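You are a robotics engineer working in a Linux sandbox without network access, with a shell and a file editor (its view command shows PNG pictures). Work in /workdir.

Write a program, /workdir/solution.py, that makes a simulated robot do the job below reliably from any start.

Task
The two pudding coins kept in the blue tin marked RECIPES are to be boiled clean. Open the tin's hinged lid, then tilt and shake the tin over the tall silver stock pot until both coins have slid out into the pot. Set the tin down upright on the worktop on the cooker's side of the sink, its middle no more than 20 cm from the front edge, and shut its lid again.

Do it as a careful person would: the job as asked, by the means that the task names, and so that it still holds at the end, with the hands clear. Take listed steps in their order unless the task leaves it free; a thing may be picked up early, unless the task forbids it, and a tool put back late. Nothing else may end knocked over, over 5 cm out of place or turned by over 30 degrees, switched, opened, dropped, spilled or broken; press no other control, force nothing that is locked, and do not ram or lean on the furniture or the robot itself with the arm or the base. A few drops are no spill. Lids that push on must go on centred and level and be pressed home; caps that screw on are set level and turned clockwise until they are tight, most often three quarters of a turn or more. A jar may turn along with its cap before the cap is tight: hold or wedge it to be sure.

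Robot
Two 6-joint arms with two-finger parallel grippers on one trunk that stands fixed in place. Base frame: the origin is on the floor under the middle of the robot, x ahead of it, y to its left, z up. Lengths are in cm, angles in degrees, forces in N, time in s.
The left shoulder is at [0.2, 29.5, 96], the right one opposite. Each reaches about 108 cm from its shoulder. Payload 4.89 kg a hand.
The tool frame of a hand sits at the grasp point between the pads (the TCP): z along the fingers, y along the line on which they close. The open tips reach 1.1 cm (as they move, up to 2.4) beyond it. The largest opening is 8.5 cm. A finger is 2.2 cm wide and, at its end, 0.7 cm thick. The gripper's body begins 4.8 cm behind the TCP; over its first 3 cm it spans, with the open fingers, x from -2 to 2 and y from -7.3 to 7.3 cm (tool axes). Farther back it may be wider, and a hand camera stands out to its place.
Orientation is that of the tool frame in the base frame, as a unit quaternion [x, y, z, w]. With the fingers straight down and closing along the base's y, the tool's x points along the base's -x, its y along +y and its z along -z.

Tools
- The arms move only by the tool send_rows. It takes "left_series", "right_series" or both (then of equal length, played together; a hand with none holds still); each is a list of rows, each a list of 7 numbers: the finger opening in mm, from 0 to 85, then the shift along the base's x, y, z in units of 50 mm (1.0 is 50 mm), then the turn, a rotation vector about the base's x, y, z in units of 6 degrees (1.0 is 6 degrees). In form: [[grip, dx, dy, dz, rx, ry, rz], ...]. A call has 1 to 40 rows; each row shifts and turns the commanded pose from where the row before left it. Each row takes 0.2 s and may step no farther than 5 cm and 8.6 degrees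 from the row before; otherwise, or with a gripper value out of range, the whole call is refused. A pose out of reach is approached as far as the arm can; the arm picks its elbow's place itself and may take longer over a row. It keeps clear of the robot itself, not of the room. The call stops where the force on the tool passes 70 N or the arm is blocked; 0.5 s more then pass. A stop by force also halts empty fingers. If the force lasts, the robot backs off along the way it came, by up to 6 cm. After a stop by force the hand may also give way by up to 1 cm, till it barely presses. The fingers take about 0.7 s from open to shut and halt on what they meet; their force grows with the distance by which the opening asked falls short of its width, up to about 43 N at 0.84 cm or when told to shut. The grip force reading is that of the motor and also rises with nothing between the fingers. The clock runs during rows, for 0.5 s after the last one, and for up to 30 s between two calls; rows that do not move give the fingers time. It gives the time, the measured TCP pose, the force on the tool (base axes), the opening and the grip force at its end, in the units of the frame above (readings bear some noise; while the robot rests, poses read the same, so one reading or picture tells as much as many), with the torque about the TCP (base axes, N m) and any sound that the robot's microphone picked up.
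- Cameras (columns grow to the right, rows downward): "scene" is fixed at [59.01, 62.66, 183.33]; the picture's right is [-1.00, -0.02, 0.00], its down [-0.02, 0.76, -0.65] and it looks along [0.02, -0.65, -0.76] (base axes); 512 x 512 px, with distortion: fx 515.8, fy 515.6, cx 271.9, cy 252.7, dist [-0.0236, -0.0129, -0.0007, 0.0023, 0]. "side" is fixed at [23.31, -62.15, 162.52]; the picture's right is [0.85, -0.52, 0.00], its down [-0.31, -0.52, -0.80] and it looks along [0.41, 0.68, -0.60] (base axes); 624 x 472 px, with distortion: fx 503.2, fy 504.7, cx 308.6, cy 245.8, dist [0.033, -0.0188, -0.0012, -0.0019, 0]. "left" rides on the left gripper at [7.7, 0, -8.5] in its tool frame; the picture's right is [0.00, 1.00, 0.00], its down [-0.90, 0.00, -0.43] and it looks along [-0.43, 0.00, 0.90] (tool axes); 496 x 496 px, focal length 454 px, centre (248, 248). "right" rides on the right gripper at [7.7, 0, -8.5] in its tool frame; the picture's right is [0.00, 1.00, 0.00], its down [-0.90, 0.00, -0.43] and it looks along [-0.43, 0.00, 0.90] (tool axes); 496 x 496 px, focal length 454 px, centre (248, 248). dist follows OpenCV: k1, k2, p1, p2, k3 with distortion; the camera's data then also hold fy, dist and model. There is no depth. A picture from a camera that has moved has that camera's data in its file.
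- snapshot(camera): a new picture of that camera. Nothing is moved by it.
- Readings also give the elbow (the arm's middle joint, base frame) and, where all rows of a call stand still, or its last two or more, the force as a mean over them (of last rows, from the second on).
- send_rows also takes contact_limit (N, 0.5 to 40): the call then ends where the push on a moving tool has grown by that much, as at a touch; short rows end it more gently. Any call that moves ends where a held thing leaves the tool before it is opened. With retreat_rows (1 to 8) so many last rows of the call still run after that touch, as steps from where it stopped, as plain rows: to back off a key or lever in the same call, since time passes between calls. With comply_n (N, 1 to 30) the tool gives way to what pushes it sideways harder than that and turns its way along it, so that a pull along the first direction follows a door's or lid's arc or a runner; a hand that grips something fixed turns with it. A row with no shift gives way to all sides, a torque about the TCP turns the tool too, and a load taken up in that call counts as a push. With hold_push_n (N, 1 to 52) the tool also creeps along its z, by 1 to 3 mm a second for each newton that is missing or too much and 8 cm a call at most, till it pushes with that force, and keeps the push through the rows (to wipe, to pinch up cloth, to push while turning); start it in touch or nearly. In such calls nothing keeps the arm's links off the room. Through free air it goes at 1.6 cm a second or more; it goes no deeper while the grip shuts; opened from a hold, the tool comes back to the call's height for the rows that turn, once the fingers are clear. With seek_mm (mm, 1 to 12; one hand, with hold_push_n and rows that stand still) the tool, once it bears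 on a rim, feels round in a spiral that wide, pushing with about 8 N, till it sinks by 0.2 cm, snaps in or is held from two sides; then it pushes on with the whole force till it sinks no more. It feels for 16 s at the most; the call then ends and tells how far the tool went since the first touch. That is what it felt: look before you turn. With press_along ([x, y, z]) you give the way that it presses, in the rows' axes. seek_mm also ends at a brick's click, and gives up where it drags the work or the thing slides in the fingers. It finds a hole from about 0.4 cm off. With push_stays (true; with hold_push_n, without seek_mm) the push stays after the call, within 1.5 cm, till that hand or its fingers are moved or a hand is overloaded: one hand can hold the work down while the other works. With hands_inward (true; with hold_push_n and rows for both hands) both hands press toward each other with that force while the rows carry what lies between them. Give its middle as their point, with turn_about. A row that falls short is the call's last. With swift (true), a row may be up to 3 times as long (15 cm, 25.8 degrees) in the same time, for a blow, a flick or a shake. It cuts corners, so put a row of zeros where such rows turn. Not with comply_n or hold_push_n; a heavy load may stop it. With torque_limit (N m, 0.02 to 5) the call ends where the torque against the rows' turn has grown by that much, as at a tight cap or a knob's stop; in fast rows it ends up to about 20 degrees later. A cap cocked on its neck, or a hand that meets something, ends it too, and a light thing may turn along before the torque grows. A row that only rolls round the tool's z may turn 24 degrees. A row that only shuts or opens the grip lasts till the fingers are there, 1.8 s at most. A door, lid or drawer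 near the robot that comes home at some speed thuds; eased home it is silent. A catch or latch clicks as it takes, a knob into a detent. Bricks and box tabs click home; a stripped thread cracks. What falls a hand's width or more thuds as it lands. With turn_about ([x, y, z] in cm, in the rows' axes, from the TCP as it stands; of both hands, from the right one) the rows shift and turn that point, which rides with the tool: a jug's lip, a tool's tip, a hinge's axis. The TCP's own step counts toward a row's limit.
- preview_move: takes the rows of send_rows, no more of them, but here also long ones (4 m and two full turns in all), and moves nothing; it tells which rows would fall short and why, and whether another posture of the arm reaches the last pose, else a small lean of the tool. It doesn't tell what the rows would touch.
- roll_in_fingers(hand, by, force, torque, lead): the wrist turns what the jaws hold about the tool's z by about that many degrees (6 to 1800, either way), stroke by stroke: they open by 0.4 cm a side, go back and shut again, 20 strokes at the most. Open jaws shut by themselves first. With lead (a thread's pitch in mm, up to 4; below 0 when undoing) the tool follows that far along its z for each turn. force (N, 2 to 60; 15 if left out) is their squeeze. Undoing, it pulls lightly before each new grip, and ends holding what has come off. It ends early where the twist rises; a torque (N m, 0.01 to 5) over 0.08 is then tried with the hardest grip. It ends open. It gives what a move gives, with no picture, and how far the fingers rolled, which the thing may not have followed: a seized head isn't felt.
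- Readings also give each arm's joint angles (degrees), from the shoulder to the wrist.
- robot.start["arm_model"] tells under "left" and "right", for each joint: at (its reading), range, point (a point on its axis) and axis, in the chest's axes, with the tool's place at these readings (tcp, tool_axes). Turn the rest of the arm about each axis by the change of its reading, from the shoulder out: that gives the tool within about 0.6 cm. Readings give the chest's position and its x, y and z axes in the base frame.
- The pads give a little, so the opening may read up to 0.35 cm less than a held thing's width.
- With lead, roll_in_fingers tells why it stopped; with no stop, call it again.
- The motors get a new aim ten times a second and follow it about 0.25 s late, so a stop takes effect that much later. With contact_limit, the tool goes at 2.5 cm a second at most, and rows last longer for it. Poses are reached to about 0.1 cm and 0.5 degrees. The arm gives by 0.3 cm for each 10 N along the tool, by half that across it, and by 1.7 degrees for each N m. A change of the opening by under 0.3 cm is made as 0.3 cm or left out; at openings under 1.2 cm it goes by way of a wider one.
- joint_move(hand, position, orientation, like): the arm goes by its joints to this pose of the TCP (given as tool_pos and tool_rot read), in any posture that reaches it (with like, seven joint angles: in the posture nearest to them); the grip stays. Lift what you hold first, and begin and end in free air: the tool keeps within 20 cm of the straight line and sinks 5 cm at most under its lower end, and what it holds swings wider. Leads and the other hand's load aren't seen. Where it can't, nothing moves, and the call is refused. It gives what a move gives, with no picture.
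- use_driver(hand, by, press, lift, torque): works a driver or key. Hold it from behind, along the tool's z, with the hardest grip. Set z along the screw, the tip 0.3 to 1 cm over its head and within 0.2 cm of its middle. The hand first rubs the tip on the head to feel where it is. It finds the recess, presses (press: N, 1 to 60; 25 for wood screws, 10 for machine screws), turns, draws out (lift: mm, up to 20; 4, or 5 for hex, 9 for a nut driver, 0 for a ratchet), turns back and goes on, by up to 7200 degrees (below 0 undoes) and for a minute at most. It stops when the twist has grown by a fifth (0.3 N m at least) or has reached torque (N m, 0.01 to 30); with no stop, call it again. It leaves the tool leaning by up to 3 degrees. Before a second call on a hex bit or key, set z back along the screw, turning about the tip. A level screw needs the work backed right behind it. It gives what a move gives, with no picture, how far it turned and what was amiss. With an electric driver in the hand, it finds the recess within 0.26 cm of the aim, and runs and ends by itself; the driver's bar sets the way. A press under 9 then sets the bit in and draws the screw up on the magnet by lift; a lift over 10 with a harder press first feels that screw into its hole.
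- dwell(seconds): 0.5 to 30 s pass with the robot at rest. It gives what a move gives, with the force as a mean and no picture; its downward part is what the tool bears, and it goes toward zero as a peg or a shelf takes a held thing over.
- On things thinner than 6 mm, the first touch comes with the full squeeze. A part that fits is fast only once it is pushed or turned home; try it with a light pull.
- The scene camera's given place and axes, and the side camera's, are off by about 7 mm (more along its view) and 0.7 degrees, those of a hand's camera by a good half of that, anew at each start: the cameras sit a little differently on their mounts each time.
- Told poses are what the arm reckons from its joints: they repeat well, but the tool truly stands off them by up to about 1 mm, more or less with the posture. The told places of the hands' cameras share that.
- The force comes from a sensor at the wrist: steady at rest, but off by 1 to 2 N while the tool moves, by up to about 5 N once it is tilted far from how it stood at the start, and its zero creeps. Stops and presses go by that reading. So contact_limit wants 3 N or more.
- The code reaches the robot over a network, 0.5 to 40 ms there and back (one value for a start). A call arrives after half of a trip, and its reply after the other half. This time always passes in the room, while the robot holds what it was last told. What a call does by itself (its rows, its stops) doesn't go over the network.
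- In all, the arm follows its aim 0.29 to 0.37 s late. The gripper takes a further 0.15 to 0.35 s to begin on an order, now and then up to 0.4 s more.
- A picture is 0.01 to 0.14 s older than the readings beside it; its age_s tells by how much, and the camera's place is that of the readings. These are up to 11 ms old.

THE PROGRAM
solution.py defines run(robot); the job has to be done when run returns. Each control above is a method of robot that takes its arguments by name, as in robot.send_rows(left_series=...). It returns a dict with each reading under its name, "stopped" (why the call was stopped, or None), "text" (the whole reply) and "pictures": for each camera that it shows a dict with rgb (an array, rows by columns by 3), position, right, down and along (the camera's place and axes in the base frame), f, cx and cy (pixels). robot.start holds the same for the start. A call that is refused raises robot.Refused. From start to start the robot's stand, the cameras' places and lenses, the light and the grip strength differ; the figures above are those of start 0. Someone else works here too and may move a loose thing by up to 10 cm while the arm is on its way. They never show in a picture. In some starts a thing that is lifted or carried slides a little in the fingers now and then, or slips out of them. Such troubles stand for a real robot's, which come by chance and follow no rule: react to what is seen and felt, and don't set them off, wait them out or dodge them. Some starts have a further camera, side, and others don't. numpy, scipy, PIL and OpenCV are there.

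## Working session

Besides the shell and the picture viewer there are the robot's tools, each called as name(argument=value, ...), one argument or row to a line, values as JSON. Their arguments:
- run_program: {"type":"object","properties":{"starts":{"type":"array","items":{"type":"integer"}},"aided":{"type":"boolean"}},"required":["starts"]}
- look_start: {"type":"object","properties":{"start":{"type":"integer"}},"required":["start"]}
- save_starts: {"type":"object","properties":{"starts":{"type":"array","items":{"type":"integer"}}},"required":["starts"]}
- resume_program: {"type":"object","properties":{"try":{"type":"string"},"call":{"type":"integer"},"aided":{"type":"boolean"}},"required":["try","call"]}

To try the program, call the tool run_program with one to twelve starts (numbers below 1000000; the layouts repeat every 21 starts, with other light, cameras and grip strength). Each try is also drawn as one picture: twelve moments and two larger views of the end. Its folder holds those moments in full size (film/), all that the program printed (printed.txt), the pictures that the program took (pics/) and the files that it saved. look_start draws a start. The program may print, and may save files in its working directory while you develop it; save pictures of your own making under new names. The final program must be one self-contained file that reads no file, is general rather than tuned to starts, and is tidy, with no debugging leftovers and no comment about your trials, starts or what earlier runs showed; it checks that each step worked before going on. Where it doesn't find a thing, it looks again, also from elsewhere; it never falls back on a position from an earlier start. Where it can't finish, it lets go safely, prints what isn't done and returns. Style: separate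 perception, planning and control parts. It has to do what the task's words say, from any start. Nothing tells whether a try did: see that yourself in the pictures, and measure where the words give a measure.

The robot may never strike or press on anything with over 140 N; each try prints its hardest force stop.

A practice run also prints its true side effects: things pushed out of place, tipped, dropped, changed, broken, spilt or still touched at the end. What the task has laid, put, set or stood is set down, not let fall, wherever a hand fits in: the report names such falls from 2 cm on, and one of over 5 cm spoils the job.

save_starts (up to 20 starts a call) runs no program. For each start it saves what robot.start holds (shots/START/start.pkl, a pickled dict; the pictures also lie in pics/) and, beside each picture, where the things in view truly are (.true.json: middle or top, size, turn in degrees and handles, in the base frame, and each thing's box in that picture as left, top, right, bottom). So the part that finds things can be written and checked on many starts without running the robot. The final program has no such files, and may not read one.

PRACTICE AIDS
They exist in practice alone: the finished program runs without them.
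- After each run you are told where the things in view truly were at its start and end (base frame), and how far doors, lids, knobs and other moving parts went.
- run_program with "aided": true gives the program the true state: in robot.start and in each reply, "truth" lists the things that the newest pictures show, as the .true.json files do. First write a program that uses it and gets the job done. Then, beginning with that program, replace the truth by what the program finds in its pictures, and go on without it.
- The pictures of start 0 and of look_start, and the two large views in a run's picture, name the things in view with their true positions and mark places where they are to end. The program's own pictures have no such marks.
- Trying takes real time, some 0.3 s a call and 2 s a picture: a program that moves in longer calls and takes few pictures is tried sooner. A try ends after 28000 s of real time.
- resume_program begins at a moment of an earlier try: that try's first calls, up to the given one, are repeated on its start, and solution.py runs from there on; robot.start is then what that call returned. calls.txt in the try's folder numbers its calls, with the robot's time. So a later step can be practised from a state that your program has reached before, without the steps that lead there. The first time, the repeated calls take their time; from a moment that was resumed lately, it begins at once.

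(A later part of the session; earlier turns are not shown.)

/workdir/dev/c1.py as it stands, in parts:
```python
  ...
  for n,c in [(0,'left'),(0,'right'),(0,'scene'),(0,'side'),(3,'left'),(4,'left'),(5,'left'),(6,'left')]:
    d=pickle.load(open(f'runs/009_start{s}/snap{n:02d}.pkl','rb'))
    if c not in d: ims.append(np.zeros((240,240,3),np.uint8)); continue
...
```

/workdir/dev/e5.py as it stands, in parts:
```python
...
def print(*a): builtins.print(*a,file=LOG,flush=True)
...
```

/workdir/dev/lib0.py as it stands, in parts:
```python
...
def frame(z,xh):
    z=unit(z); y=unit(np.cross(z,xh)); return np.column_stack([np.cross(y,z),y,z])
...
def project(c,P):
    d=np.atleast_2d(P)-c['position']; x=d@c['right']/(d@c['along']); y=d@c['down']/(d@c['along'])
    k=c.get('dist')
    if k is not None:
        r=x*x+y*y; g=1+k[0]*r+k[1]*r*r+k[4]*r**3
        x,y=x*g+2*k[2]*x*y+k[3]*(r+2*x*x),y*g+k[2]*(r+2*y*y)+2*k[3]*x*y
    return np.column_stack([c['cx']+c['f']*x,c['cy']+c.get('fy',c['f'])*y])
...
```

View /workdir/v/a.png

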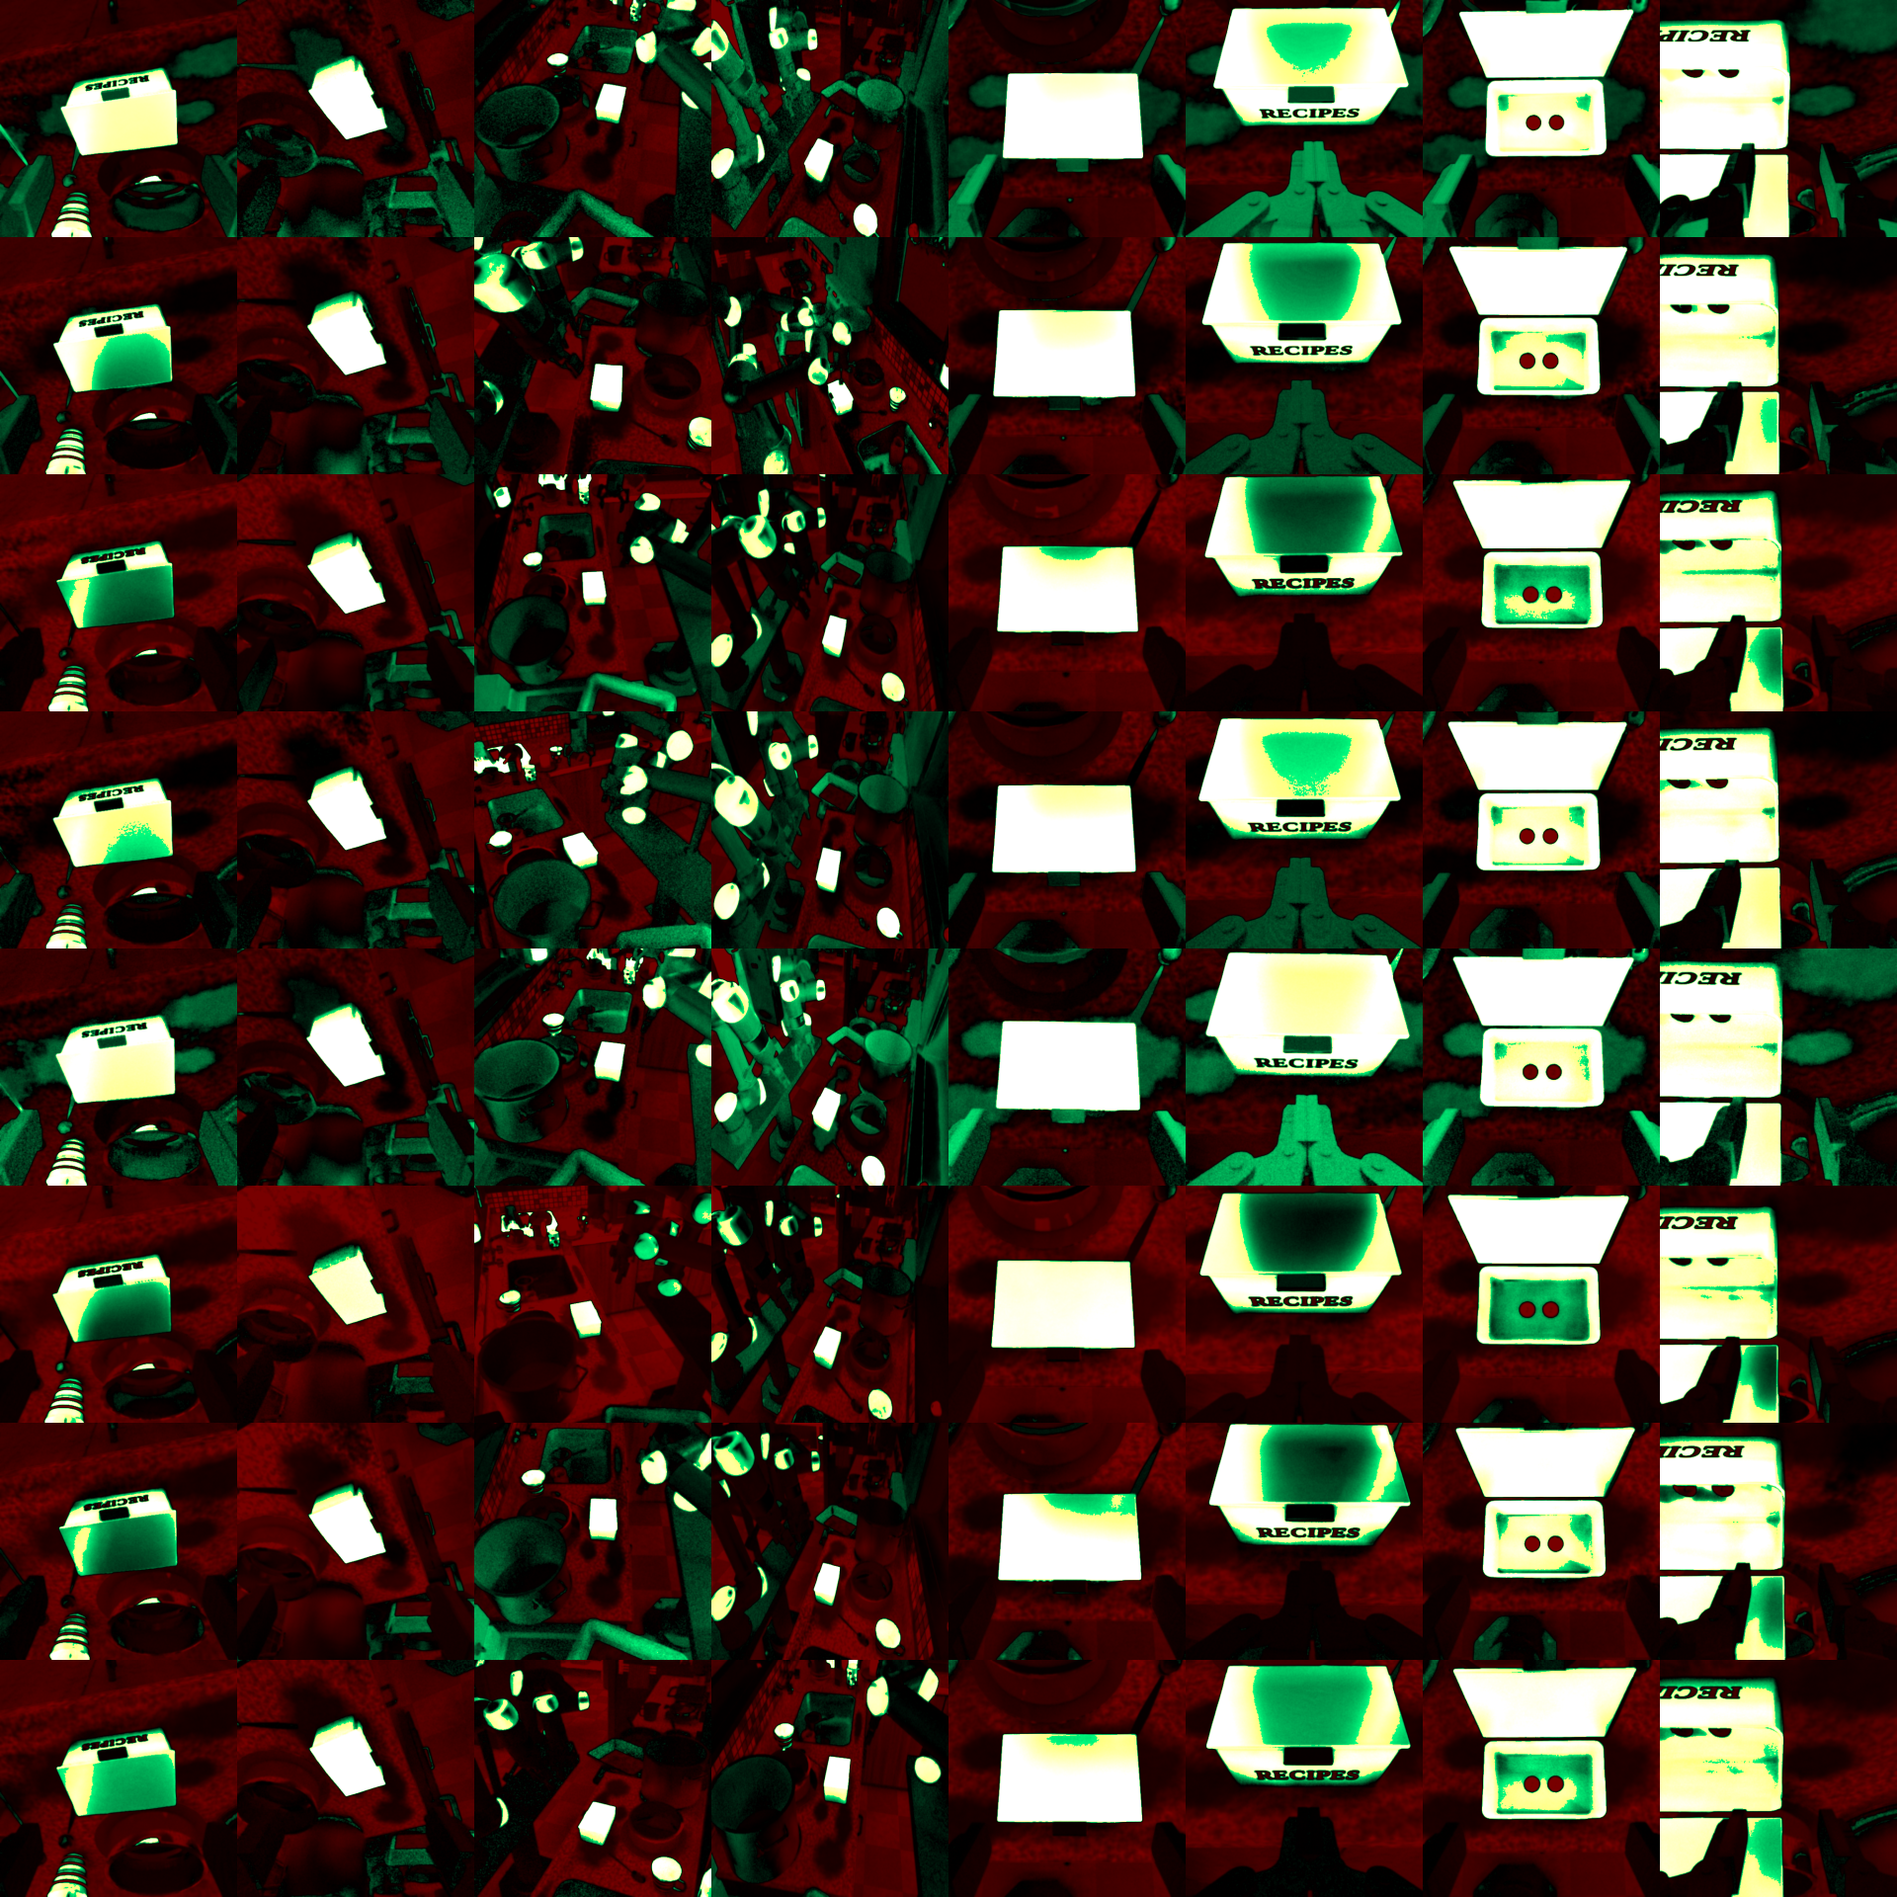

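```bash
cd /workdir; cat > dev/p1.py <<'E'
"""Empty the coins from the blue RECIPES tin into the stock pot, put the tin back and shut it.

The left hand does the work; the right hand only carries a camera that watches it.
Lengths are in cm, angles in degrees, and all places are in the base frame unless noted.
"""
from dataclasses import dataclass, replace

import cv2
import numpy as np
from scipy.optimize import least_squares
from scipy.spatial.transform import Rotation

# ======================================================================== geometry

X, Y, Z = np.eye(3)


def turn(axis, angle):
    return Rotation.from_rotvec(np.radians(angle) * axis).as_matrix()


def rotation_vector(matrix):
    return Rotation.from_matrix(matrix).as_rotvec(degrees=True)


class Pose:
    """A frame: `a @ b` chains two frames, `a @ points` maps points out of the frame."""

    def __init__(self, p=(0, 0, 0), R=np.eye(3)):
        self.p, self.R = np.array(p, float), R

    def __matmul__(self, other):
        if isinstance(other, Pose):
            return Pose(self @ other.p, self.R @ other.R)
        return np.asarray(other, float) @ self.R.T + self.p

    def inverse(self):
        return Pose(-self.R.T @ self.p, self.R.T)

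    def shifted(self, shift):
        return Pose(self.p + shift, self.R)

    def nudged(self, step):
        """This frame after a shift and a turn (six numbers) along its own axes."""
        return self @ Pose(step[:3], Rotation.from_rotvec(step[3:], degrees=True).as_matrix())

    def gap_to(self, other):
        """The distance and the angle between two frames."""
        return np.linalg.norm(other.p - self.p), np.linalg.norm(rotation_vector(other.R @ self.R.T))

    @property
    def yaw(self):
        return np.degrees(np.arctan2(self.R[1, 0], self.R[0, 0]))


def box(xs, ys, zs):
    return np.array([(x, y, z) for x in xs for y in ys for z in zs], float)


# The tin's frame lies in the middle of its bottom, with x from the catch to the hinge.
TIN_HALF_DEPTH, TIN_HALF_WIDTH, TIN_HEIGHT, TIN_CORNER = 5.5, 8.5, 7.5, 1.2
HINGE = np.array([5.7, 0.0, 7.7])
SHUT, OPEN = 0.0, 105.0
LID = box((-11.4, 0.0), (-8.7, 8.7), (-0.1, 0.2))
CATCH = box((-12.9, -11.2), (-2.0, 2.0), (-0.3, 0.3))
BODY = np.array([(sx * (TIN_HALF_DEPTH - TIN_CORNER * (1 - np.cos(a))),
                  sy * (TIN_HALF_WIDTH - TIN_CORNER * (1 - np.sin(a))), z)
                 for sx, sy, z in box((-1, 1), (-1, 1), (0, TIN_HEIGHT))
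                 for a in np.radians([0, 45, 90])])
COINS, COIN_RADIUS = 2, 1.2
POT_INNER_RADIUS, POT_OUTER_RADIUS, POT_DEPTH = 12.4, 13.35, 22.8


@dataclass(frozen=True)
class Tin:
    pose: Pose
    lid: float

    def parts(self):
        """The corners of the body, the lid and the catch, in the tin's frame."""
        lid = Pose(HINGE, turn(Y, self.lid))
        return BODY, lid @ LID, lid @ CATCH

    @property
    def middle(self):
        return self.pose @ (Z * TIN_HEIGHT / 2)

E
cat > dev/p2.py <<'E'

# ====================================================================== perception

WORKSPACE = np.array([(25.0, -70.0, 70.0), (105.0, 70.0, 115.0)])

# How far a fit may move a frame, along and about its own axes.
ANY_HEIGHT = np.array([5, 5, 5, 0.01, 0.01, 20])
ON_WORKTOP = np.array([5, 5, 0.05, 0.01, 0.01, 20])
IN_FINGERS = np.array([2, 0.2, 2, 2, 10, 2])


class Camera:
    """How a camera truly sits on its mount, compared with its told place."""

    def __init__(self, name):
        self.offset = Pose()
        self.slack = np.full(6, 0.4 if name in ("left", "right") else 0.7)


class View:
    """One picture with its camera."""

    def __init__(self, camera, picture):
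        self.camera = camera
        axes = np.column_stack([picture[axis] for axis in ("right", "down", "along")])
        self.told = Pose(picture["position"], Rotation.from_matrix(axes).as_matrix())
        self.focal = np.array([picture["f"], picture.get("fy", picture["f"])])
        self.centre = np.array([picture["cx"], picture["cy"]]) - 0.5
        self.distortion = picture.get("dist")
        self.rgb = cv2.GaussianBlur(np.asarray(picture["rgb"], np.float32), (0, 0), 0.8)
        self.grey = self.rgb.mean(axis=2)
        red, green, blue = self.rgb.transpose(2, 0, 1)
        blueness = (blue - 0.35 * red - 0.65 * green) / (0.12 * self.grey + 10)
        blueness -= np.clip(np.median(blueness), -1.0, 0.3)
        self.blueness = np.tanh(blueness / 2)
        hue = cv2.cvtColor(self.rgb, cv2.COLOR_RGB2HSV)[..., 0]
        self.tin_blue = np.clip(blueness - 0.6, 0, 1) * (np.abs(hue - 225) < 20)

    @property
    def pose(self):
        return self.told @ self.camera.offset

    def project(self, points, pose=None):
        """The pixels of base-frame points; what is far out of view lands far outside."""
        local = (pose or self.pose).inverse() @ points
        xy = np.clip(local[..., :2] / np.maximum(local[..., 2:], 0.1), -1.5, 1.5)
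        if self.distortion is not None:
            k1, k2, p1, p2, k3 = self.distortion
            r2 = np.sum(xy * xy, axis=-1, keepdims=True)
            xy = (xy * (1 + r2 * (k1 + r2 * (k2 + r2 * k3)) + 2 * xy @ [[p2], [p1]])
                  + r2 * np.array([p2, p1]))
        return xy * self.focal + self.centre

    def shows(self, pixels, margin=2):
        size = np.array(self.grey.shape[::-1])
        return np.all((pixels >= margin) & (pixels < size - margin), axis=-1)

    def pixels_per_cm(self, point):
        return self.focal[0] / np.linalg.norm(point - self.pose.p)

    def mask(self, *shapes, shrink=1):
        """The pixels covered by the convex hull of any of the sets of points."""
        mask = np.zeros([side // shrink for side in self.grey.shape], np.uint8)
        for points in shapes:
            hull = cv2.convexHull(np.int32(self.project(points) * 16 / shrink))
            cv2.fillConvexPoly(mask, hull, 1, shift=4)
        return mask


def sample(image, pixels):
    """The image's values at a two-dimensional array of pixels."""
    return cv2.remap(image, np.float32(pixels), None, cv2.INTER_LINEAR,
                     borderMode=cv2.BORDER_REPLICATE)


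# ---- the tin

def bluest_place(views):
    """The place in the workspace that is tin-blue in the most views, or None."""
    grid = np.stack(np.meshgrid(*[np.arange(low, high, 2.0) for low, high in WORKSPACE.T],
                                indexing="ij"), axis=-1)
    votes = np.zeros(grid.shape[:3])
    for view in views:
        pixels = view.project(grid.reshape(len(grid), -1, 3))
        votes += (sample(view.tin_blue, pixels) * view.shows(pixels)).reshape(votes.shape)
    votes = uniform_filter(votes, size=(5, 5, 3))
    return grid[np.unravel_index(votes.argmax(), votes.shape)] if votes.max() > 1.1 else None


def search_tin(views, lids, worktop=None):
    """The upright tin, catch toward the robot, whose outline covers the most blue; or None."""
    middle = bluest_place(views)
    if middle is None:
        return None
    gains = [cv2.resize(2 * view.tin_blue - 1, [side // 4 for side in view.grey.shape[::-1]],
                        interpolation=cv2.INTER_AREA) / view.pixels_per_cm(middle) ** 2
             for view in views]

    def tin_at(state, lid):
        return Tin(Pose(state[:3], turn(Z, state[3])), lid)

    def cover(state, lid):
        tin = tin_at(state, lid)
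        shapes = [tin.pose @ part for part in tin.parts()[:2]]
        return sum(np.sum(gain * view.mask(*shapes, shrink=4)) for view, gain in zip(views, gains))

    def climb(state, lid):
        moves = np.diag([1, 1, 1, 5.0])[[0, 1, 2, 3] if worktop is None else [0, 1, 3]]
        best = cover(state, lid)
        for size in (2.0, 1.0, 0.4):
            improved = True
            while improved:
                improved = False
                for move in size * np.vstack([moves, -moves]):
                    if abs(state[3] + move[3]) < 90 and (score := cover(state + move, lid)) > best:
                        state, best, improved = state + move, score, True
        return best, tin_at(state, lid)

    height = middle[2] - TIN_HEIGHT / 2 if worktop is None else worktop
    found = [climb(np.array([*middle[:2], height, yaw]), lid) for lid in lids for yaw in (-55, 0, 55)]
    return max(found, key=lambda entry: entry[0])[1]


def tin_outline(view, tin):
    """Points (tin's frame) on the blue outline that the view should show, with outward normals."""
    hulls = []
    for part in tin.parts():
        pixels = view.project(tin.pose @ part)
        order = cv2.convexHull(np.float32(pixels), returnPoints=False)[:, 0]
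        sides = np.roll(pixels[order], -1, axis=0) - pixels[order]
        lengths = np.linalg.norm(sides, axis=1) + 1e-6
        hulls.append((part[order], pixels[order], sides[:, ::-1] * (1, -1) / lengths[:, None], lengths))
    spacing = 0.5 * view.pixels_per_cm(tin.middle)
    points, normals = [], []
    for corners, _, outward, lengths in hulls[:2]:
        along = np.arange(spacing / 2, lengths.sum(), spacing)
        ends = np.cumsum(lengths)
        side = np.searchsorted(ends, along)
        rest = ((ends[side] - along) / lengths[side])[:, None]
        points.append(rest * corners[side] + (1 - rest) * np.roll(corners, -1, axis=0)[side])
        normals.append(outward[side])
    points, normals = np.vstack(points), np.vstack(normals)
    pixels = view.project(tin.pose @ points)
    free = view.shows(pixels, margin=5)
    for (_, corners, outward, _), margin in zip(hulls, (0, 0, 3)):
        beyond = (pixels + 2.5 * normals)[:, None] - corners
        free &= np.sum(beyond * outward, axis=2).max(axis=1) > margin
    return points[free], normals[free]


def blue_edges(view, tin, reach):
    """Where the blue truly ends, within `reach` pixels of each outline point.

    Gives the points that have such an edge, their normals, the edges' pixels and the
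    number of points tried.
    """
    points, normals = tin_outline(view, tin)
    if not len(points):
        return points, normals, normals, 0
    pixels = view.project(tin.pose @ points)
    offsets = np.arange(-reach - 1.5, reach + 1.75, 0.5)
    profile = sample(view.blueness, pixels[:, None] + offsets[:, None] * normals[:, None])
    drop = profile[:, :-4] - profile[:, 4:]
    peak = drop[:, 1:-1].argmax(axis=1) + 1
    before, top, after = (drop[np.arange(len(drop)), peak + k] for k in (-1, 0, 1))
    good = (top > 0.1) & (top >= before) & (top >= after)
    offset = offsets[peak + 2] + 0.25 * (after - before) / (np.abs(2 * top - before - after) + 1e-6)
    return points[good], normals[good], (pixels + offset[:, None] * normals)[good], len(points)


def fit_tin(views, guess, freedom):
    """Fit the tin's outline to the views, letting each camera give a little on its mount.

    Gives the tin, each camera's fitted offset and, for each view, the share of the outline
    that lies on a blue edge (nan where it is out of view).
    """
    cameras = list(dict.fromkeys(view.camera for view in views))
    spread = np.concatenate([freedom] + [camera.slack for camera in cameras])

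    def unpack(state):
        steps = (state * spread).reshape(-1, 6)
        offsets = {camera: camera.offset.nudged(step) for camera, step in zip(cameras, steps[1:])}
        return replace(guess, pose=guess.pose.nudged(steps[0])), offsets

    def match(state, reach):
        tin, offsets = unpack(state)
        return [blue_edges(view.remounted(offsets[view.camera]), tin,
                           max(2, round(reach * view.pixels_per_cm(tin.middle)))) for view in views]

    def misses(state, matches):
        tin, offsets = unpack(state)
        return [np.sum(normals * (view.project(tin.pose @ points, view.told @ offsets[view.camera])
                                  - edges), axis=1)
                for view, (points, normals, edges, _) in zip(views, matches)]

    def residuals(state, matches, scale):
        miss = np.concatenate(misses(state, matches))
        return np.concatenate([state, 0.7 * np.sign(miss) * np.sqrt(np.log1p((miss / scale) ** 2))])

    state = np.zeros(len(spread))
    for reach, scale in ((1.5, 4.0), (0.8, 2.0), (0.3, 1.0), (0.15, 0.7)):
        matches = match(state, reach)
        state = least_squares(residuals, state, args=(matches, scale), max_nfev=8).x
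    support = [np.sum(np.abs(miss) < 1.5) / found[3] if found[3] > 20 else np.nan
               for miss, found in zip(misses(state, matches), matches)]
    return (*unpack(state), np.array(support))
E
python - <<'E'
import re
s=open('/workdir/dev/p2.py').read()
s=s.replace('''    def project(self, points, pose=None):''','''    def remounted(self, offset):
        """The same picture, with the camera taken to sit at another offset."""
        other = copy(self)
        other.camera = copy(self.camera)
        other.camera.offset = offset
        return other

    def project(self, points, pose=None):''')
open('/workdir/dev/p2.py','w').write(s)
s=open('/workdir/dev/p1.py').read()
s=s.replace("from dataclasses","from copy import copy\nfrom dataclasses").replace("from scipy.optimize","from scipy.ndimage import uniform_filter\nfrom scipy.optimize")
open('/workdir/dev/p1.py','w').write(s)
E
cat > dev/off.py <<'E'
import pickle,time,sys,glob,json
exec(open('dev/p1.py').read()+open('dev/p2.py').read())
np.set_printoptions(precision=2,suppress=True,linewidth=200)
def load(run,n): return pickle.load(open(f'runs/{run}/snap{n:02d}.pkl','rb'))
def cams(): return {n:Camera(n) for n in ('left','right','scene','side')}
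def views(C,d,names=None): return [View(C[n],d[n]) for n in (names or C) if n in d]
def truth(d,name):
    t=d['truth']; t=t['things'] if isinstance(t,dict) else t
    return next((a for a in t if a['name']==name),None)
def draw(view,tin,size=None):
    im=cv2.cvtColor(np.uint8(view.rgb.clip(0,255)),cv2.COLOR_RGB2BGR)
    p,n=tin_outline(view,tin)
    for u in view.project(tin.pose@p): cv2.circle(im,tuple(np.int32(u*16)),12,(0,0,255),-1,shift=4)
    return im
def tile(ims,cols,sz,out):
    L=[]
    for im in ims:
        k=sz/max(im.shape[:2]); im=cv2.resize(im,None,fx=k,fy=k,interpolation=cv2.INTER_AREA if k<1 else cv2.INTER_CUBIC)
        o=np.zeros((sz,sz,3),np.uint8); o[:im.shape[0],:im.shape[1]]=im[:sz,:sz]; L.append(o)
    while len(L)%cols: L.append(L[0]*0)
    cv2.imwrite(out,np.vstack([np.hstack(L[i:i+cols]) for i in range(0,len(L),cols)]))
E
cat > dev/t3.py <<'E'
exec(open('dev/off.py').read())
for s in range(40):
    st=pickle.load(open(f'shots/{s}/start.pkl','rb')); C=cams(); V=views(C,st['pictures'])
    cx=[56,51,61]
    T=[a for f in glob.glob(f'shots/{s}/**/*.true.json',recursive=True) for a in (lambda t:t['things'] if isinstance(t,dict) else t)(json.load(open(f))) if a['name']=='recipes tin'][0]
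    t0=time.time(); m=bluest_place(V); tin=search_tin(V,(SHUT,OPEN)); t1=time.time()
    if tin is None: print(s,'none'); continue
    f,off,sup=fit_tin(V,tin,ANY_HEIGHT); c=np.r_[T['centre'][:2],90]
    print(s,m-c,tin.pose.p-c,round(tin.pose.yaw),tin.lid,'|',f.pose.p-c,round(f.pose.yaw,1),sup,'%.1f %.1f'%(t1-t0,time.time()-t1))
E
python dev/t3.py
```

```text
0 [ 4. -1.  2.] [ 2.   -0.6  -1.75] 0 0.0 | [ 1.16 -0.42 -0.27] -0.1 [0.78 0.78 0.88 0.36] 0.2 0.3
1 [2. 1. 4.] [ 0.   -0.4  -0.15] 0 0.0 | [ 0.42 -0.13 -0.56] -0.5 [0.88 0.83 0.6  0.81] 0.2 0.3
2 [1. 1. 6.] [ 0.   -0.6   0.05] 1 0.0 | [ 0.17 -0.24 -0.92] -0.3 [0.87 0.78 0.94 0.92] 0.2 0.3
3 [0. 3. 6.] [-1.   -0.4   0.25] 0 0.0 | [-0.38 -0.26 -0.77] -0.2 [0.73 0.81 0.83 0.86] 0.2 0.3
4 [0. 3. 8.] [-0.4   0.    0.45] 0 0.0 | [ 0.15 -0.14 -0.58] -0.5 [0.87 0.81 0.94 0.92] 0.2 0.3
5 [-1.  1.  8.] [-0.6  -0.6   0.65] 0 0.0 | [-0.   -0.31 -0.3 ] -0.7 [0.84 0.88 0.81 0.87] 0.2 0.3
6 [0. 3. 6.] [ 0.   -0.4   0.25] 0 0.0 | [ 0.53 -0.32 -1.14] -0.5 [0.74 0.76 0.73 0.96] 0.2 0.3
7 [0. 3. 8.] [0.   0.4  0.85] 5 0.0 | [ 0.21 -0.11 -0.98] -0.5 [0.74 0.73 0.84 0.92] 0.2 0.3
8 [1. 1. 4.] [-1.   -1.    2.25] 0 0.0 | [ 0.18 -0.18 -0.11] -0.8 [0.85 0.87 0.78 0.81] 0.2 0.3
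9 [0. 3. 6.] [ 0.4  -0.6   0.25] 0 0.0 | [ 0.65 -0.06 -1.07] 0.1 [0.73 0.75 0.88 0.78] 0.2 0.3
10 [ 0. -1.  8.] [0.   0.   1.25] 0 0.0 | [ 0.37 -0.54 -0.48] -0.3 [0.76 0.81 0.63 0.92] 0.2 0.2
11 [1. 3. 6.] [ 0.   -0.4   0.25] 0 0.0 | [ 0.   -0.31 -0.59] -0.7 [0.82 0.85 0.98 0.94] 0.2 0.2
12 [0. 3. 6.] [0.   0.   0.25] 0 0.0 | [ 0.18 -0.09 -0.51] -0.1 [0.86 0.8  0.72 0.83] 0.2 0.2
13 [0. 3. 6.] [ 0.4  -0.4   0.25] -1 0.0 | [ 0.34  0.14 -0.67] -0.4 [0.73 0.85 0.85 0.92] 0.2 0.3
14 [1. 3. 4.] [ 1.   -0.6  -1.75] 0 0.0 | [ 0.48  0.05 -1.11] -0.0 [0.81 0.81 0.78 0.86] 0.2 0.3
15 [0. 3. 8.] [-0.4  -0.4   0.25] 0 0.0 | [ 0.44 -0.13 -0.75] -0.3 [0.88 0.82 0.92 0.76] 0.2 0.3
16 [0. 3. 6.] [-0.6  -0.6   0.25] 2 0.0 | [ 0.14 -0.41 -0.54] -0.4 [0.79 0.78 0.23 0.82] 0.2 0.2
17 [1. 1. 6.] [-0.6  -0.6   0.65] 0 0.0 | [-0.04 -0.26 -0.89] -0.7 [0.86 0.83 0.87 0.8 ] 0.2 0.2
18 [0. 1. 8.] [ 0.   -0.2   0.85] 0 0.0 | [ 0.58  0.14 -0.98] -0.8 [0.71 0.71 0.88 0.8 ] 0.2 0.2
19 [1. 3. 6.] [0.   0.   0.25] 0 0.0 | [ 0.04 -0.55 -0.55] -0.6 [0.8  0.82 0.62 0.84] 0.1 0.2
20 [1. 1. 6.] [ 0.4   0.   -0.15] -5 0.0 | [ 0.2  -0.29  0.13] -0.3 [0.83 0.83 0.72 0.89] 0.2 0.3
21 [0. 3. 8.] [0.   0.   0.25] 0 0.0 | [ 0.81  0.09 -0.92] -0.3 [0.89 0.84 0.82 0.95] 0.2 0.3
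22 [0. 3. 6.] [-0.4   0.    0.25] 3 0.0 | [ 0.43  0.1  -1.82] -0.7 [0.65 0.77 0.84 0.84] 0.2 0.3
23 [1. 1. 6.] [ 0.   -0.6   0.25] 0 0.0 | [ 0.42 -0.39 -1.11] -0.6 [0.81 0.89 0.77 0.88] 0.2 0.2
24 [0. 3. 6.] [ 0.    0.   -0.75] 0 0.0 | [ 0.32 -0.04 -1.11] -0.6 [0.92 0.77 0.93 0.93] 0.2 0.2
25 [0. 1. 8.] [-0.6  -0.6   0.25] 0 0.0 | [-0.03 -0.73 -1.22] -0.2 [0.69 0.81 0.7  0.91] 0.2 0.2
26 [-1.  1.  8.] [-0.6  -0.4   1.45] -3 0.0 | [ 0.83 -0.3  -0.52] -0.6 [0.85 0.8  0.8  0.8 ] 0.2 0.2
27 [0. 3. 6.] [ 0.   -0.6   1.25] 5 0.0 | [ 0.49 -0.4  -1.53] -0.4 [0.72 0.79 0.93 0.92] 0.2 0.2
28 [0. 3. 6.] [ 0.    0.6  -0.75] 0 0.0 | [ 0.    0.52 -0.97] -0.4 [0.74 0.8  0.93 0.96] 0.2 0.2
29 [1. 3. 6.] [0.   0.   0.25] 3 0.0 | [ 0.44 -0.08 -1.43] -0.3 [0.87 0.78 0.89 0.92] 0.2 0.2
30 [2. 3. 6.] [ 1.    0.   -0.75] 0 0.0 | [ 1.29  0.18 -0.15] -0.4 [0.86 0.77 0.95 0.88] 0.2 0.2
31 [0. 3. 8.] [0.   0.   1.65] 0 0.0 | [ 0.25  0.03 -0.19] -0.1 [0.81 0.83 0.85 0.86] 0.2 0.3
32 [1. 1. 6.] [0.   0.   1.25] 0 0.0 | [ 0.73  0.31 -0.69] -0.7 [0.84 0.86 0.8  0.76] 0.2 0.2
33 [0. 1. 8.] [0.   0.   0.25] 0 0.0 | [ 0.25  0.17 -0.44] -0.4 [0.88 0.86 0.86 0.82] 0.2 0.3
34 [0. 3. 6.] [-1.    0.4   0.65] 0 0.0 | [-0.12 -0.54 -1.23] -0.6 [0.66 0.74 0.83 0.87] 0.2 0.3
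35 [-1.  3.  6.] [-0.4  -0.4   0.25] -1 0.0 | [ 0.41  0.01 -0.59] -0.2 [0.9  0.83 0.85 0.79] 0.2 0.3
36 [-2.  3.  6.] [-1.   -0.4   0.65] 3 0.0 | [ 0.04 -0.03 -1.03] -0.1 [0.73 0.77 0.91 0.88] 0.2 0.3
37 [ 0. -3.  6.] [ 0.   -0.6  -0.75] 0 0.0 | [ 0.03 -0.56 -0.71] -0.5 [0.81 0.85 0.87 0.9 ] 0.2 0.3
38 [-1.  1.  8.] [-1.   -0.4   0.25] 0 0.0 | [ 0.11 -0.5  -0.96] -0.5 [0.81 0.77 0.86 0.82] 0.2 0.3
39 [0. 3. 6.] [0.6  0.6  0.25] 2 0.0 | [ 0.44  0.18 -0.79] -0.5 [0.82 0.76 0.75 0.69] 0.2 0.3
```

```bash
cd /workdir; cat > dev/t4.py <<'E'
exec(open('dev/off.py').read())
ims=[]
for s in range(7,15):
    run=f'009_start{s}'; C=cams()
    V=views(C,load(run,0))+views(C,load(run,1))+views(C,load(run,3))
    T=truth(load(run,3),'recipes tin'); c=np.r_[T['centre'][:2],90]
    tin=search_tin(V[:4],(SHUT,OPEN))
    f,off,sup=fit_tin(V,tin,ANY_HEIGHT)
    print(s,f.pose.p-c,round(f.pose.yaw,1),sup,off[C['left']].p,rotation_vector(off[C['left']].R))
    for k,o in off.items(): k.offset=o
    if s in(7,12):
        for v in V[:2]+V[4:]: ims.append(draw(v,f))
        for n in (5,):
            W=views(C,load(run,n),['left','right'])
            for v in W: ims.append(draw(v,replace(f,lid=OPEN)))
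tile(ims,4,496,'v/a.png')
E
python dev/t4.py
```

```text
7 [ 0.03  0.07 -0.15] 0.5 [0.89 0.82 0.88 0.9  0.82 0.98 0.88 0.86] [-0.81 -0.03 -0.95] [ 0.16  0.22 -0.35]
8 [-0.04  0.01  0.07] 0.2 [0.88 0.79 0.78 0.84 0.91 0.95 0.79 0.79] [-0.21  0.12 -0.66] [ 0.3   0.77 -0.38]
9 [ 0.34 -0.02 -0.24] 0.6 [0.87 0.85 0.89 0.81 0.83 0.95 0.84 0.88] [-0.44  0.04 -0.43] [-0.19  0.64 -0.39]
10 [-0.2   0.11  0.04] 0.6 [0.87 0.84 0.6  0.89 0.88 0.97 0.82 0.61] [-0.01 -0.05 -0.45] [ 0.26  0.58 -0.29]
11 [0.03 0.01 0.11] 0.3 [0.86 0.9  0.94 0.94 0.87 0.96 0.86 0.93] [-0.54 -0.07 -0.44] [-0.01  0.63 -1.12]
12 [-0.04  0.17  0.18] 0.5 [0.9  0.85 0.78 0.76 0.79 0.94 0.8  0.76] [-0.03 -0.17 -0.49] [ 0.38  0.6  -0.58]
13 [ 0.02  0.16 -0.06] 0.5 [0.9  0.76 0.85 0.89 0.85 0.9  0.78 0.85] [-0.65  0.21 -0.36] [-0.    0.25 -0.58]
14 [-0.04  0.02 -0.04] 0.6 [0.79 0.8  0.83 0.83 0.83 0.96 0.74 0.84] [-0.66 -0.06 -0.  ] [ 0.37  0.66 -0.77]
```

View /workdir/v/a.png

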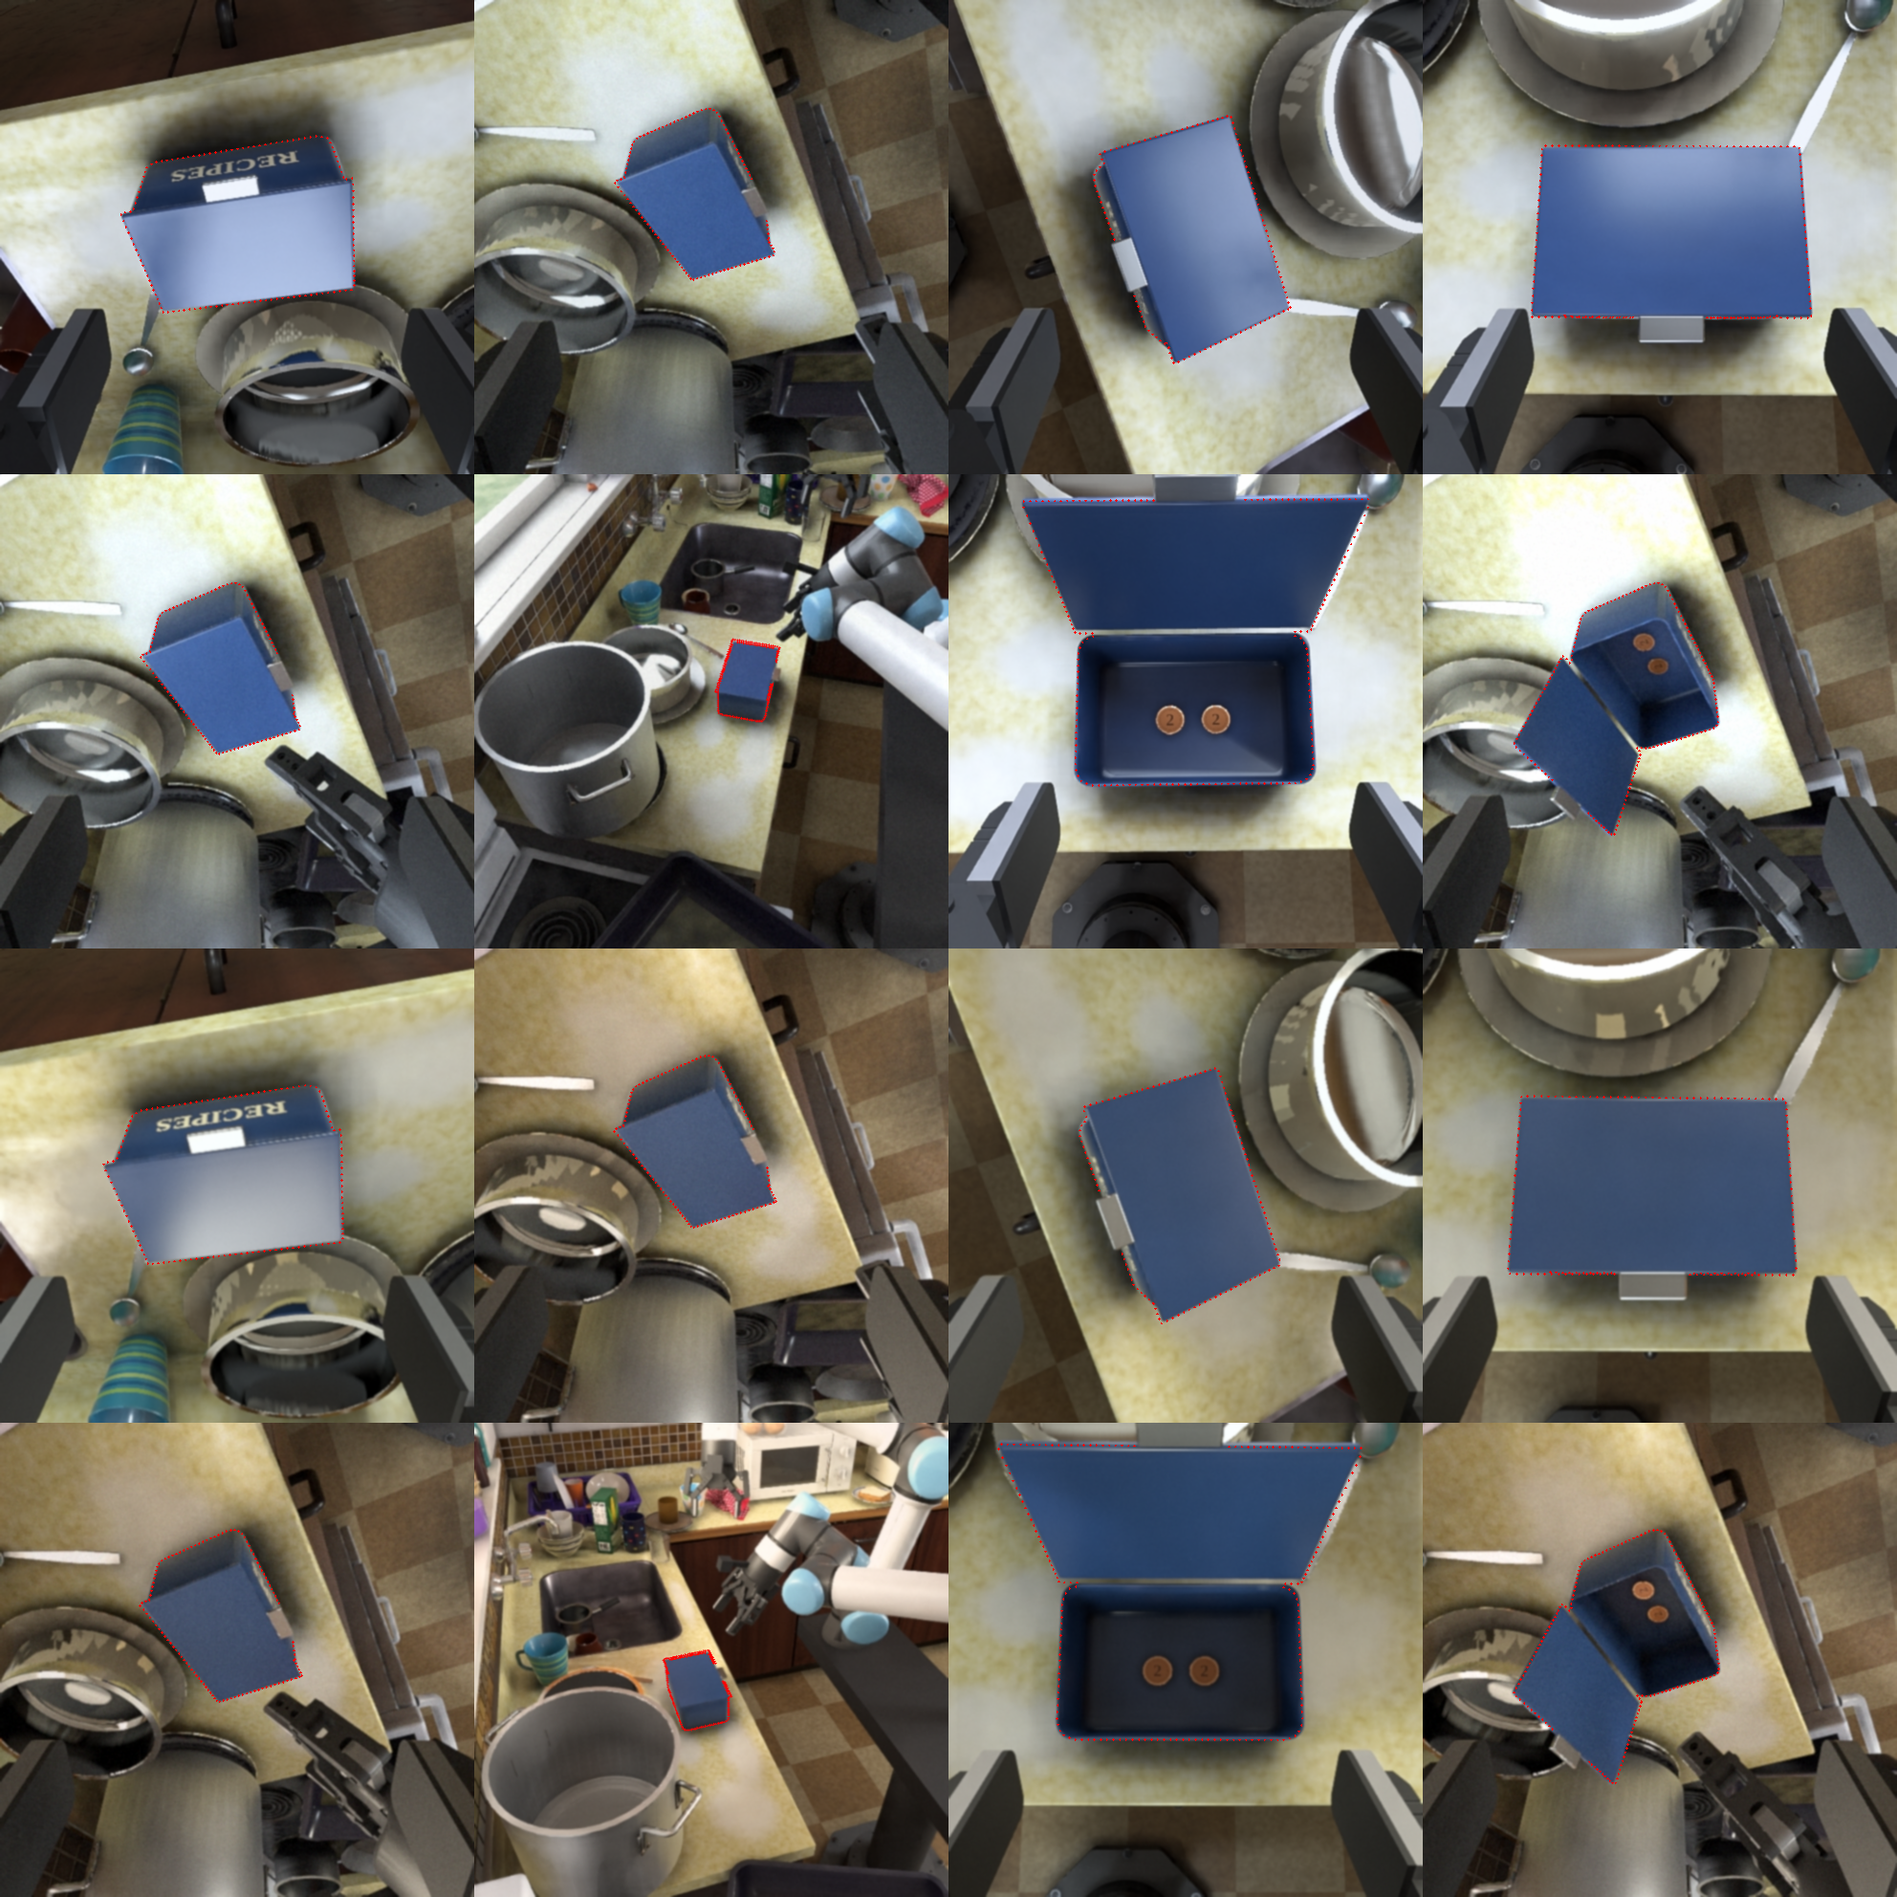

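```bash
cd /workdir; cat > dev/t5.py <<'E'
exec(open('dev/off.py').read())
def setmodel(m):
    global LID,BODY
    LID=box((m[0],m[1]),(-m[2],m[2]),(m[3],m[4]))
    BODY=np.array([(sx*(m[5]-m[7]*(1-np.cos(a))),sy*(m[6]-m[7]*(1-np.sin(a))),z) for sx,sy,z in box((-1,1),(-1,1),(m[8],m[9])) for a in np.radians([0,45,90])])
m0=np.array([-11.2,-0.2,8.5,-0.1,0.2,5.5,8.5,1.2,0,7.5])
data=[]
for s in range(7,15):
    run=f'009_start{s}'; C=cams(); T=truth(load(run,3),'recipes tin'); P=Pose(np.r_[T['centre'][:2],90])
    items=[(v,Tin(P,l)) for n,l,nm in((0,SHUT,['left','right']),(1,SHUT,['left']),(3,SHUT,['left']),(4,SHUT,['left']),(5,OPEN,['left','right']),(6,OPEN,['left'])) for v in views(C,load(run,n),nm)]
    data.append((C,items))
def bary(tin,pts):
    # express each outline point as a mix of two corners
    allc=np.vstack(tin.parts()[:2]); out=[]
    n=len(allc); I,J=np.triu_indices(n,1); a=allc[I]; d=allc[J]-a
    t=np.clip(np.einsum('pij,ij->pi',pts[:,None]-a,d)/np.sum(d*d,1),0,1)
    e=np.linalg.norm(a+t[...,None]*d-pts[:,None],axis=2); k=e.argmin(1)
    return I[k],J[k],t[np.arange(len(pts)),k]
x=np.zeros(len(m0)+12*len(data))
for reach,sc in((1.2,4),(0.6,2),(0.3,1),(0.2,.7)):
    setmodel(m0+x[:10]*0.3); M=[]
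    for i,(C,items) in enumerate(data):
        for j,n in enumerate(('left','right')): C[n].offset=Pose().nudged(x[10+12*i+6*j:][:6]*0.4)
        for v,t in items:
            p,nr,e,_=blue_edges(v,t,max(2,round(reach*v.pixels_per_cm(t.middle))))
            M.append((v,t,bary(t,p),nr,e))
    def res(x):
        setmodel(m0+x[:10]*0.3)
        for i,(C,items) in enumerate(data):
            for j,n in enumerate(('left','right')): C[n].offset=Pose().nudged(x[10+12*i+6*j:][:6]*0.4)
        r=[]; cache={l:np.vstack(Tin(Pose(),l).parts()[:2]) for l in (SHUT,OPEN)}
        for v,t,(I,J,f),nr,e in M:
            c=cache[t.lid]; p=c[I]+f[:,None]*(c[J]-c[I]); r.append(np.sum(nr*(v.project(t.pose@p)-e),1))
        r=np.concatenate(r); res.r=r
        return np.r_[x,0.7*np.sign(r)*np.sqrt(np.log1p((r/sc)**2))]
    x=least_squares(res,x,max_nfev=8).x; res(x)
    print(m0+x[:10]*0.3,np.median(np.abs(res.r)))
print((x[10:]*0.4).reshape(-1,12)); print((x[10:]*0.4).reshape(-1,12).mean(0))
E
time python dev/t5.py
```

```text
[-11.26  -0.21   8.54  -0.07   0.23   5.48   8.57   1.63   0.59   7.53] 1.1275492043349808
[-11.27  -0.19   8.53  -0.04   0.2    5.5    8.57   1.67   0.61   7.51] 0.9402250381322244
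[-11.27  -0.16   8.51  -0.04   0.16   5.52   8.58   1.77   0.65   7.54] 0.7795128288131578
[-11.27  -0.16   8.5   -0.05   0.13   5.53   8.54   1.76   0.67   7.71] 0.6103172209654464
[[-0.44 -0.02 -0.3   0.08 -0.36  0.14  0.01 -0.13  0.59  0.14 -0.32 -0.34]
 [ 0.07  0.02  0.14  0.1   0.26 -0.02  0.32 -0.13  0.83 -0.18 -0.28 -0.46]
 [ 0.21  0.85  0.03  0.93 -0.66  0.18  0.36 -0.19  0.1   0.15 -0.29  0.21]
 [ 0.03 -0.49  0.33 -0.41  0.68  0.43  0.49 -0.07  0.66  0.14 -0.3  -0.12]
 [-0.11  0.14  0.37  0.28 -0.14 -0.66  0.42 -0.09  0.17  0.   -0.07  0.41]
 [ 0.45 -0.24  0.38  0.13 -0.03 -0.05  0.27  0.07  0.88  0.2  -0.62  0.2 ]
 [-0.23  0.09  0.3  -0.31 -0.28  0.09  0.42 -0.24  0.23  0.43 -0.49 -0.38]
 [-0.32 -0.19  0.68  0.11  0.1  -0.02  0.22  0.37 -0.72  0.17 -0.13  0.11]]
[-0.04  0.02  0.24  0.11 -0.05  0.01  0.31 -0.05  0.34  0.13 -0.31 -0.05]
real	0m17.231s
user	0m22.892s
sys	0m0.665s
```

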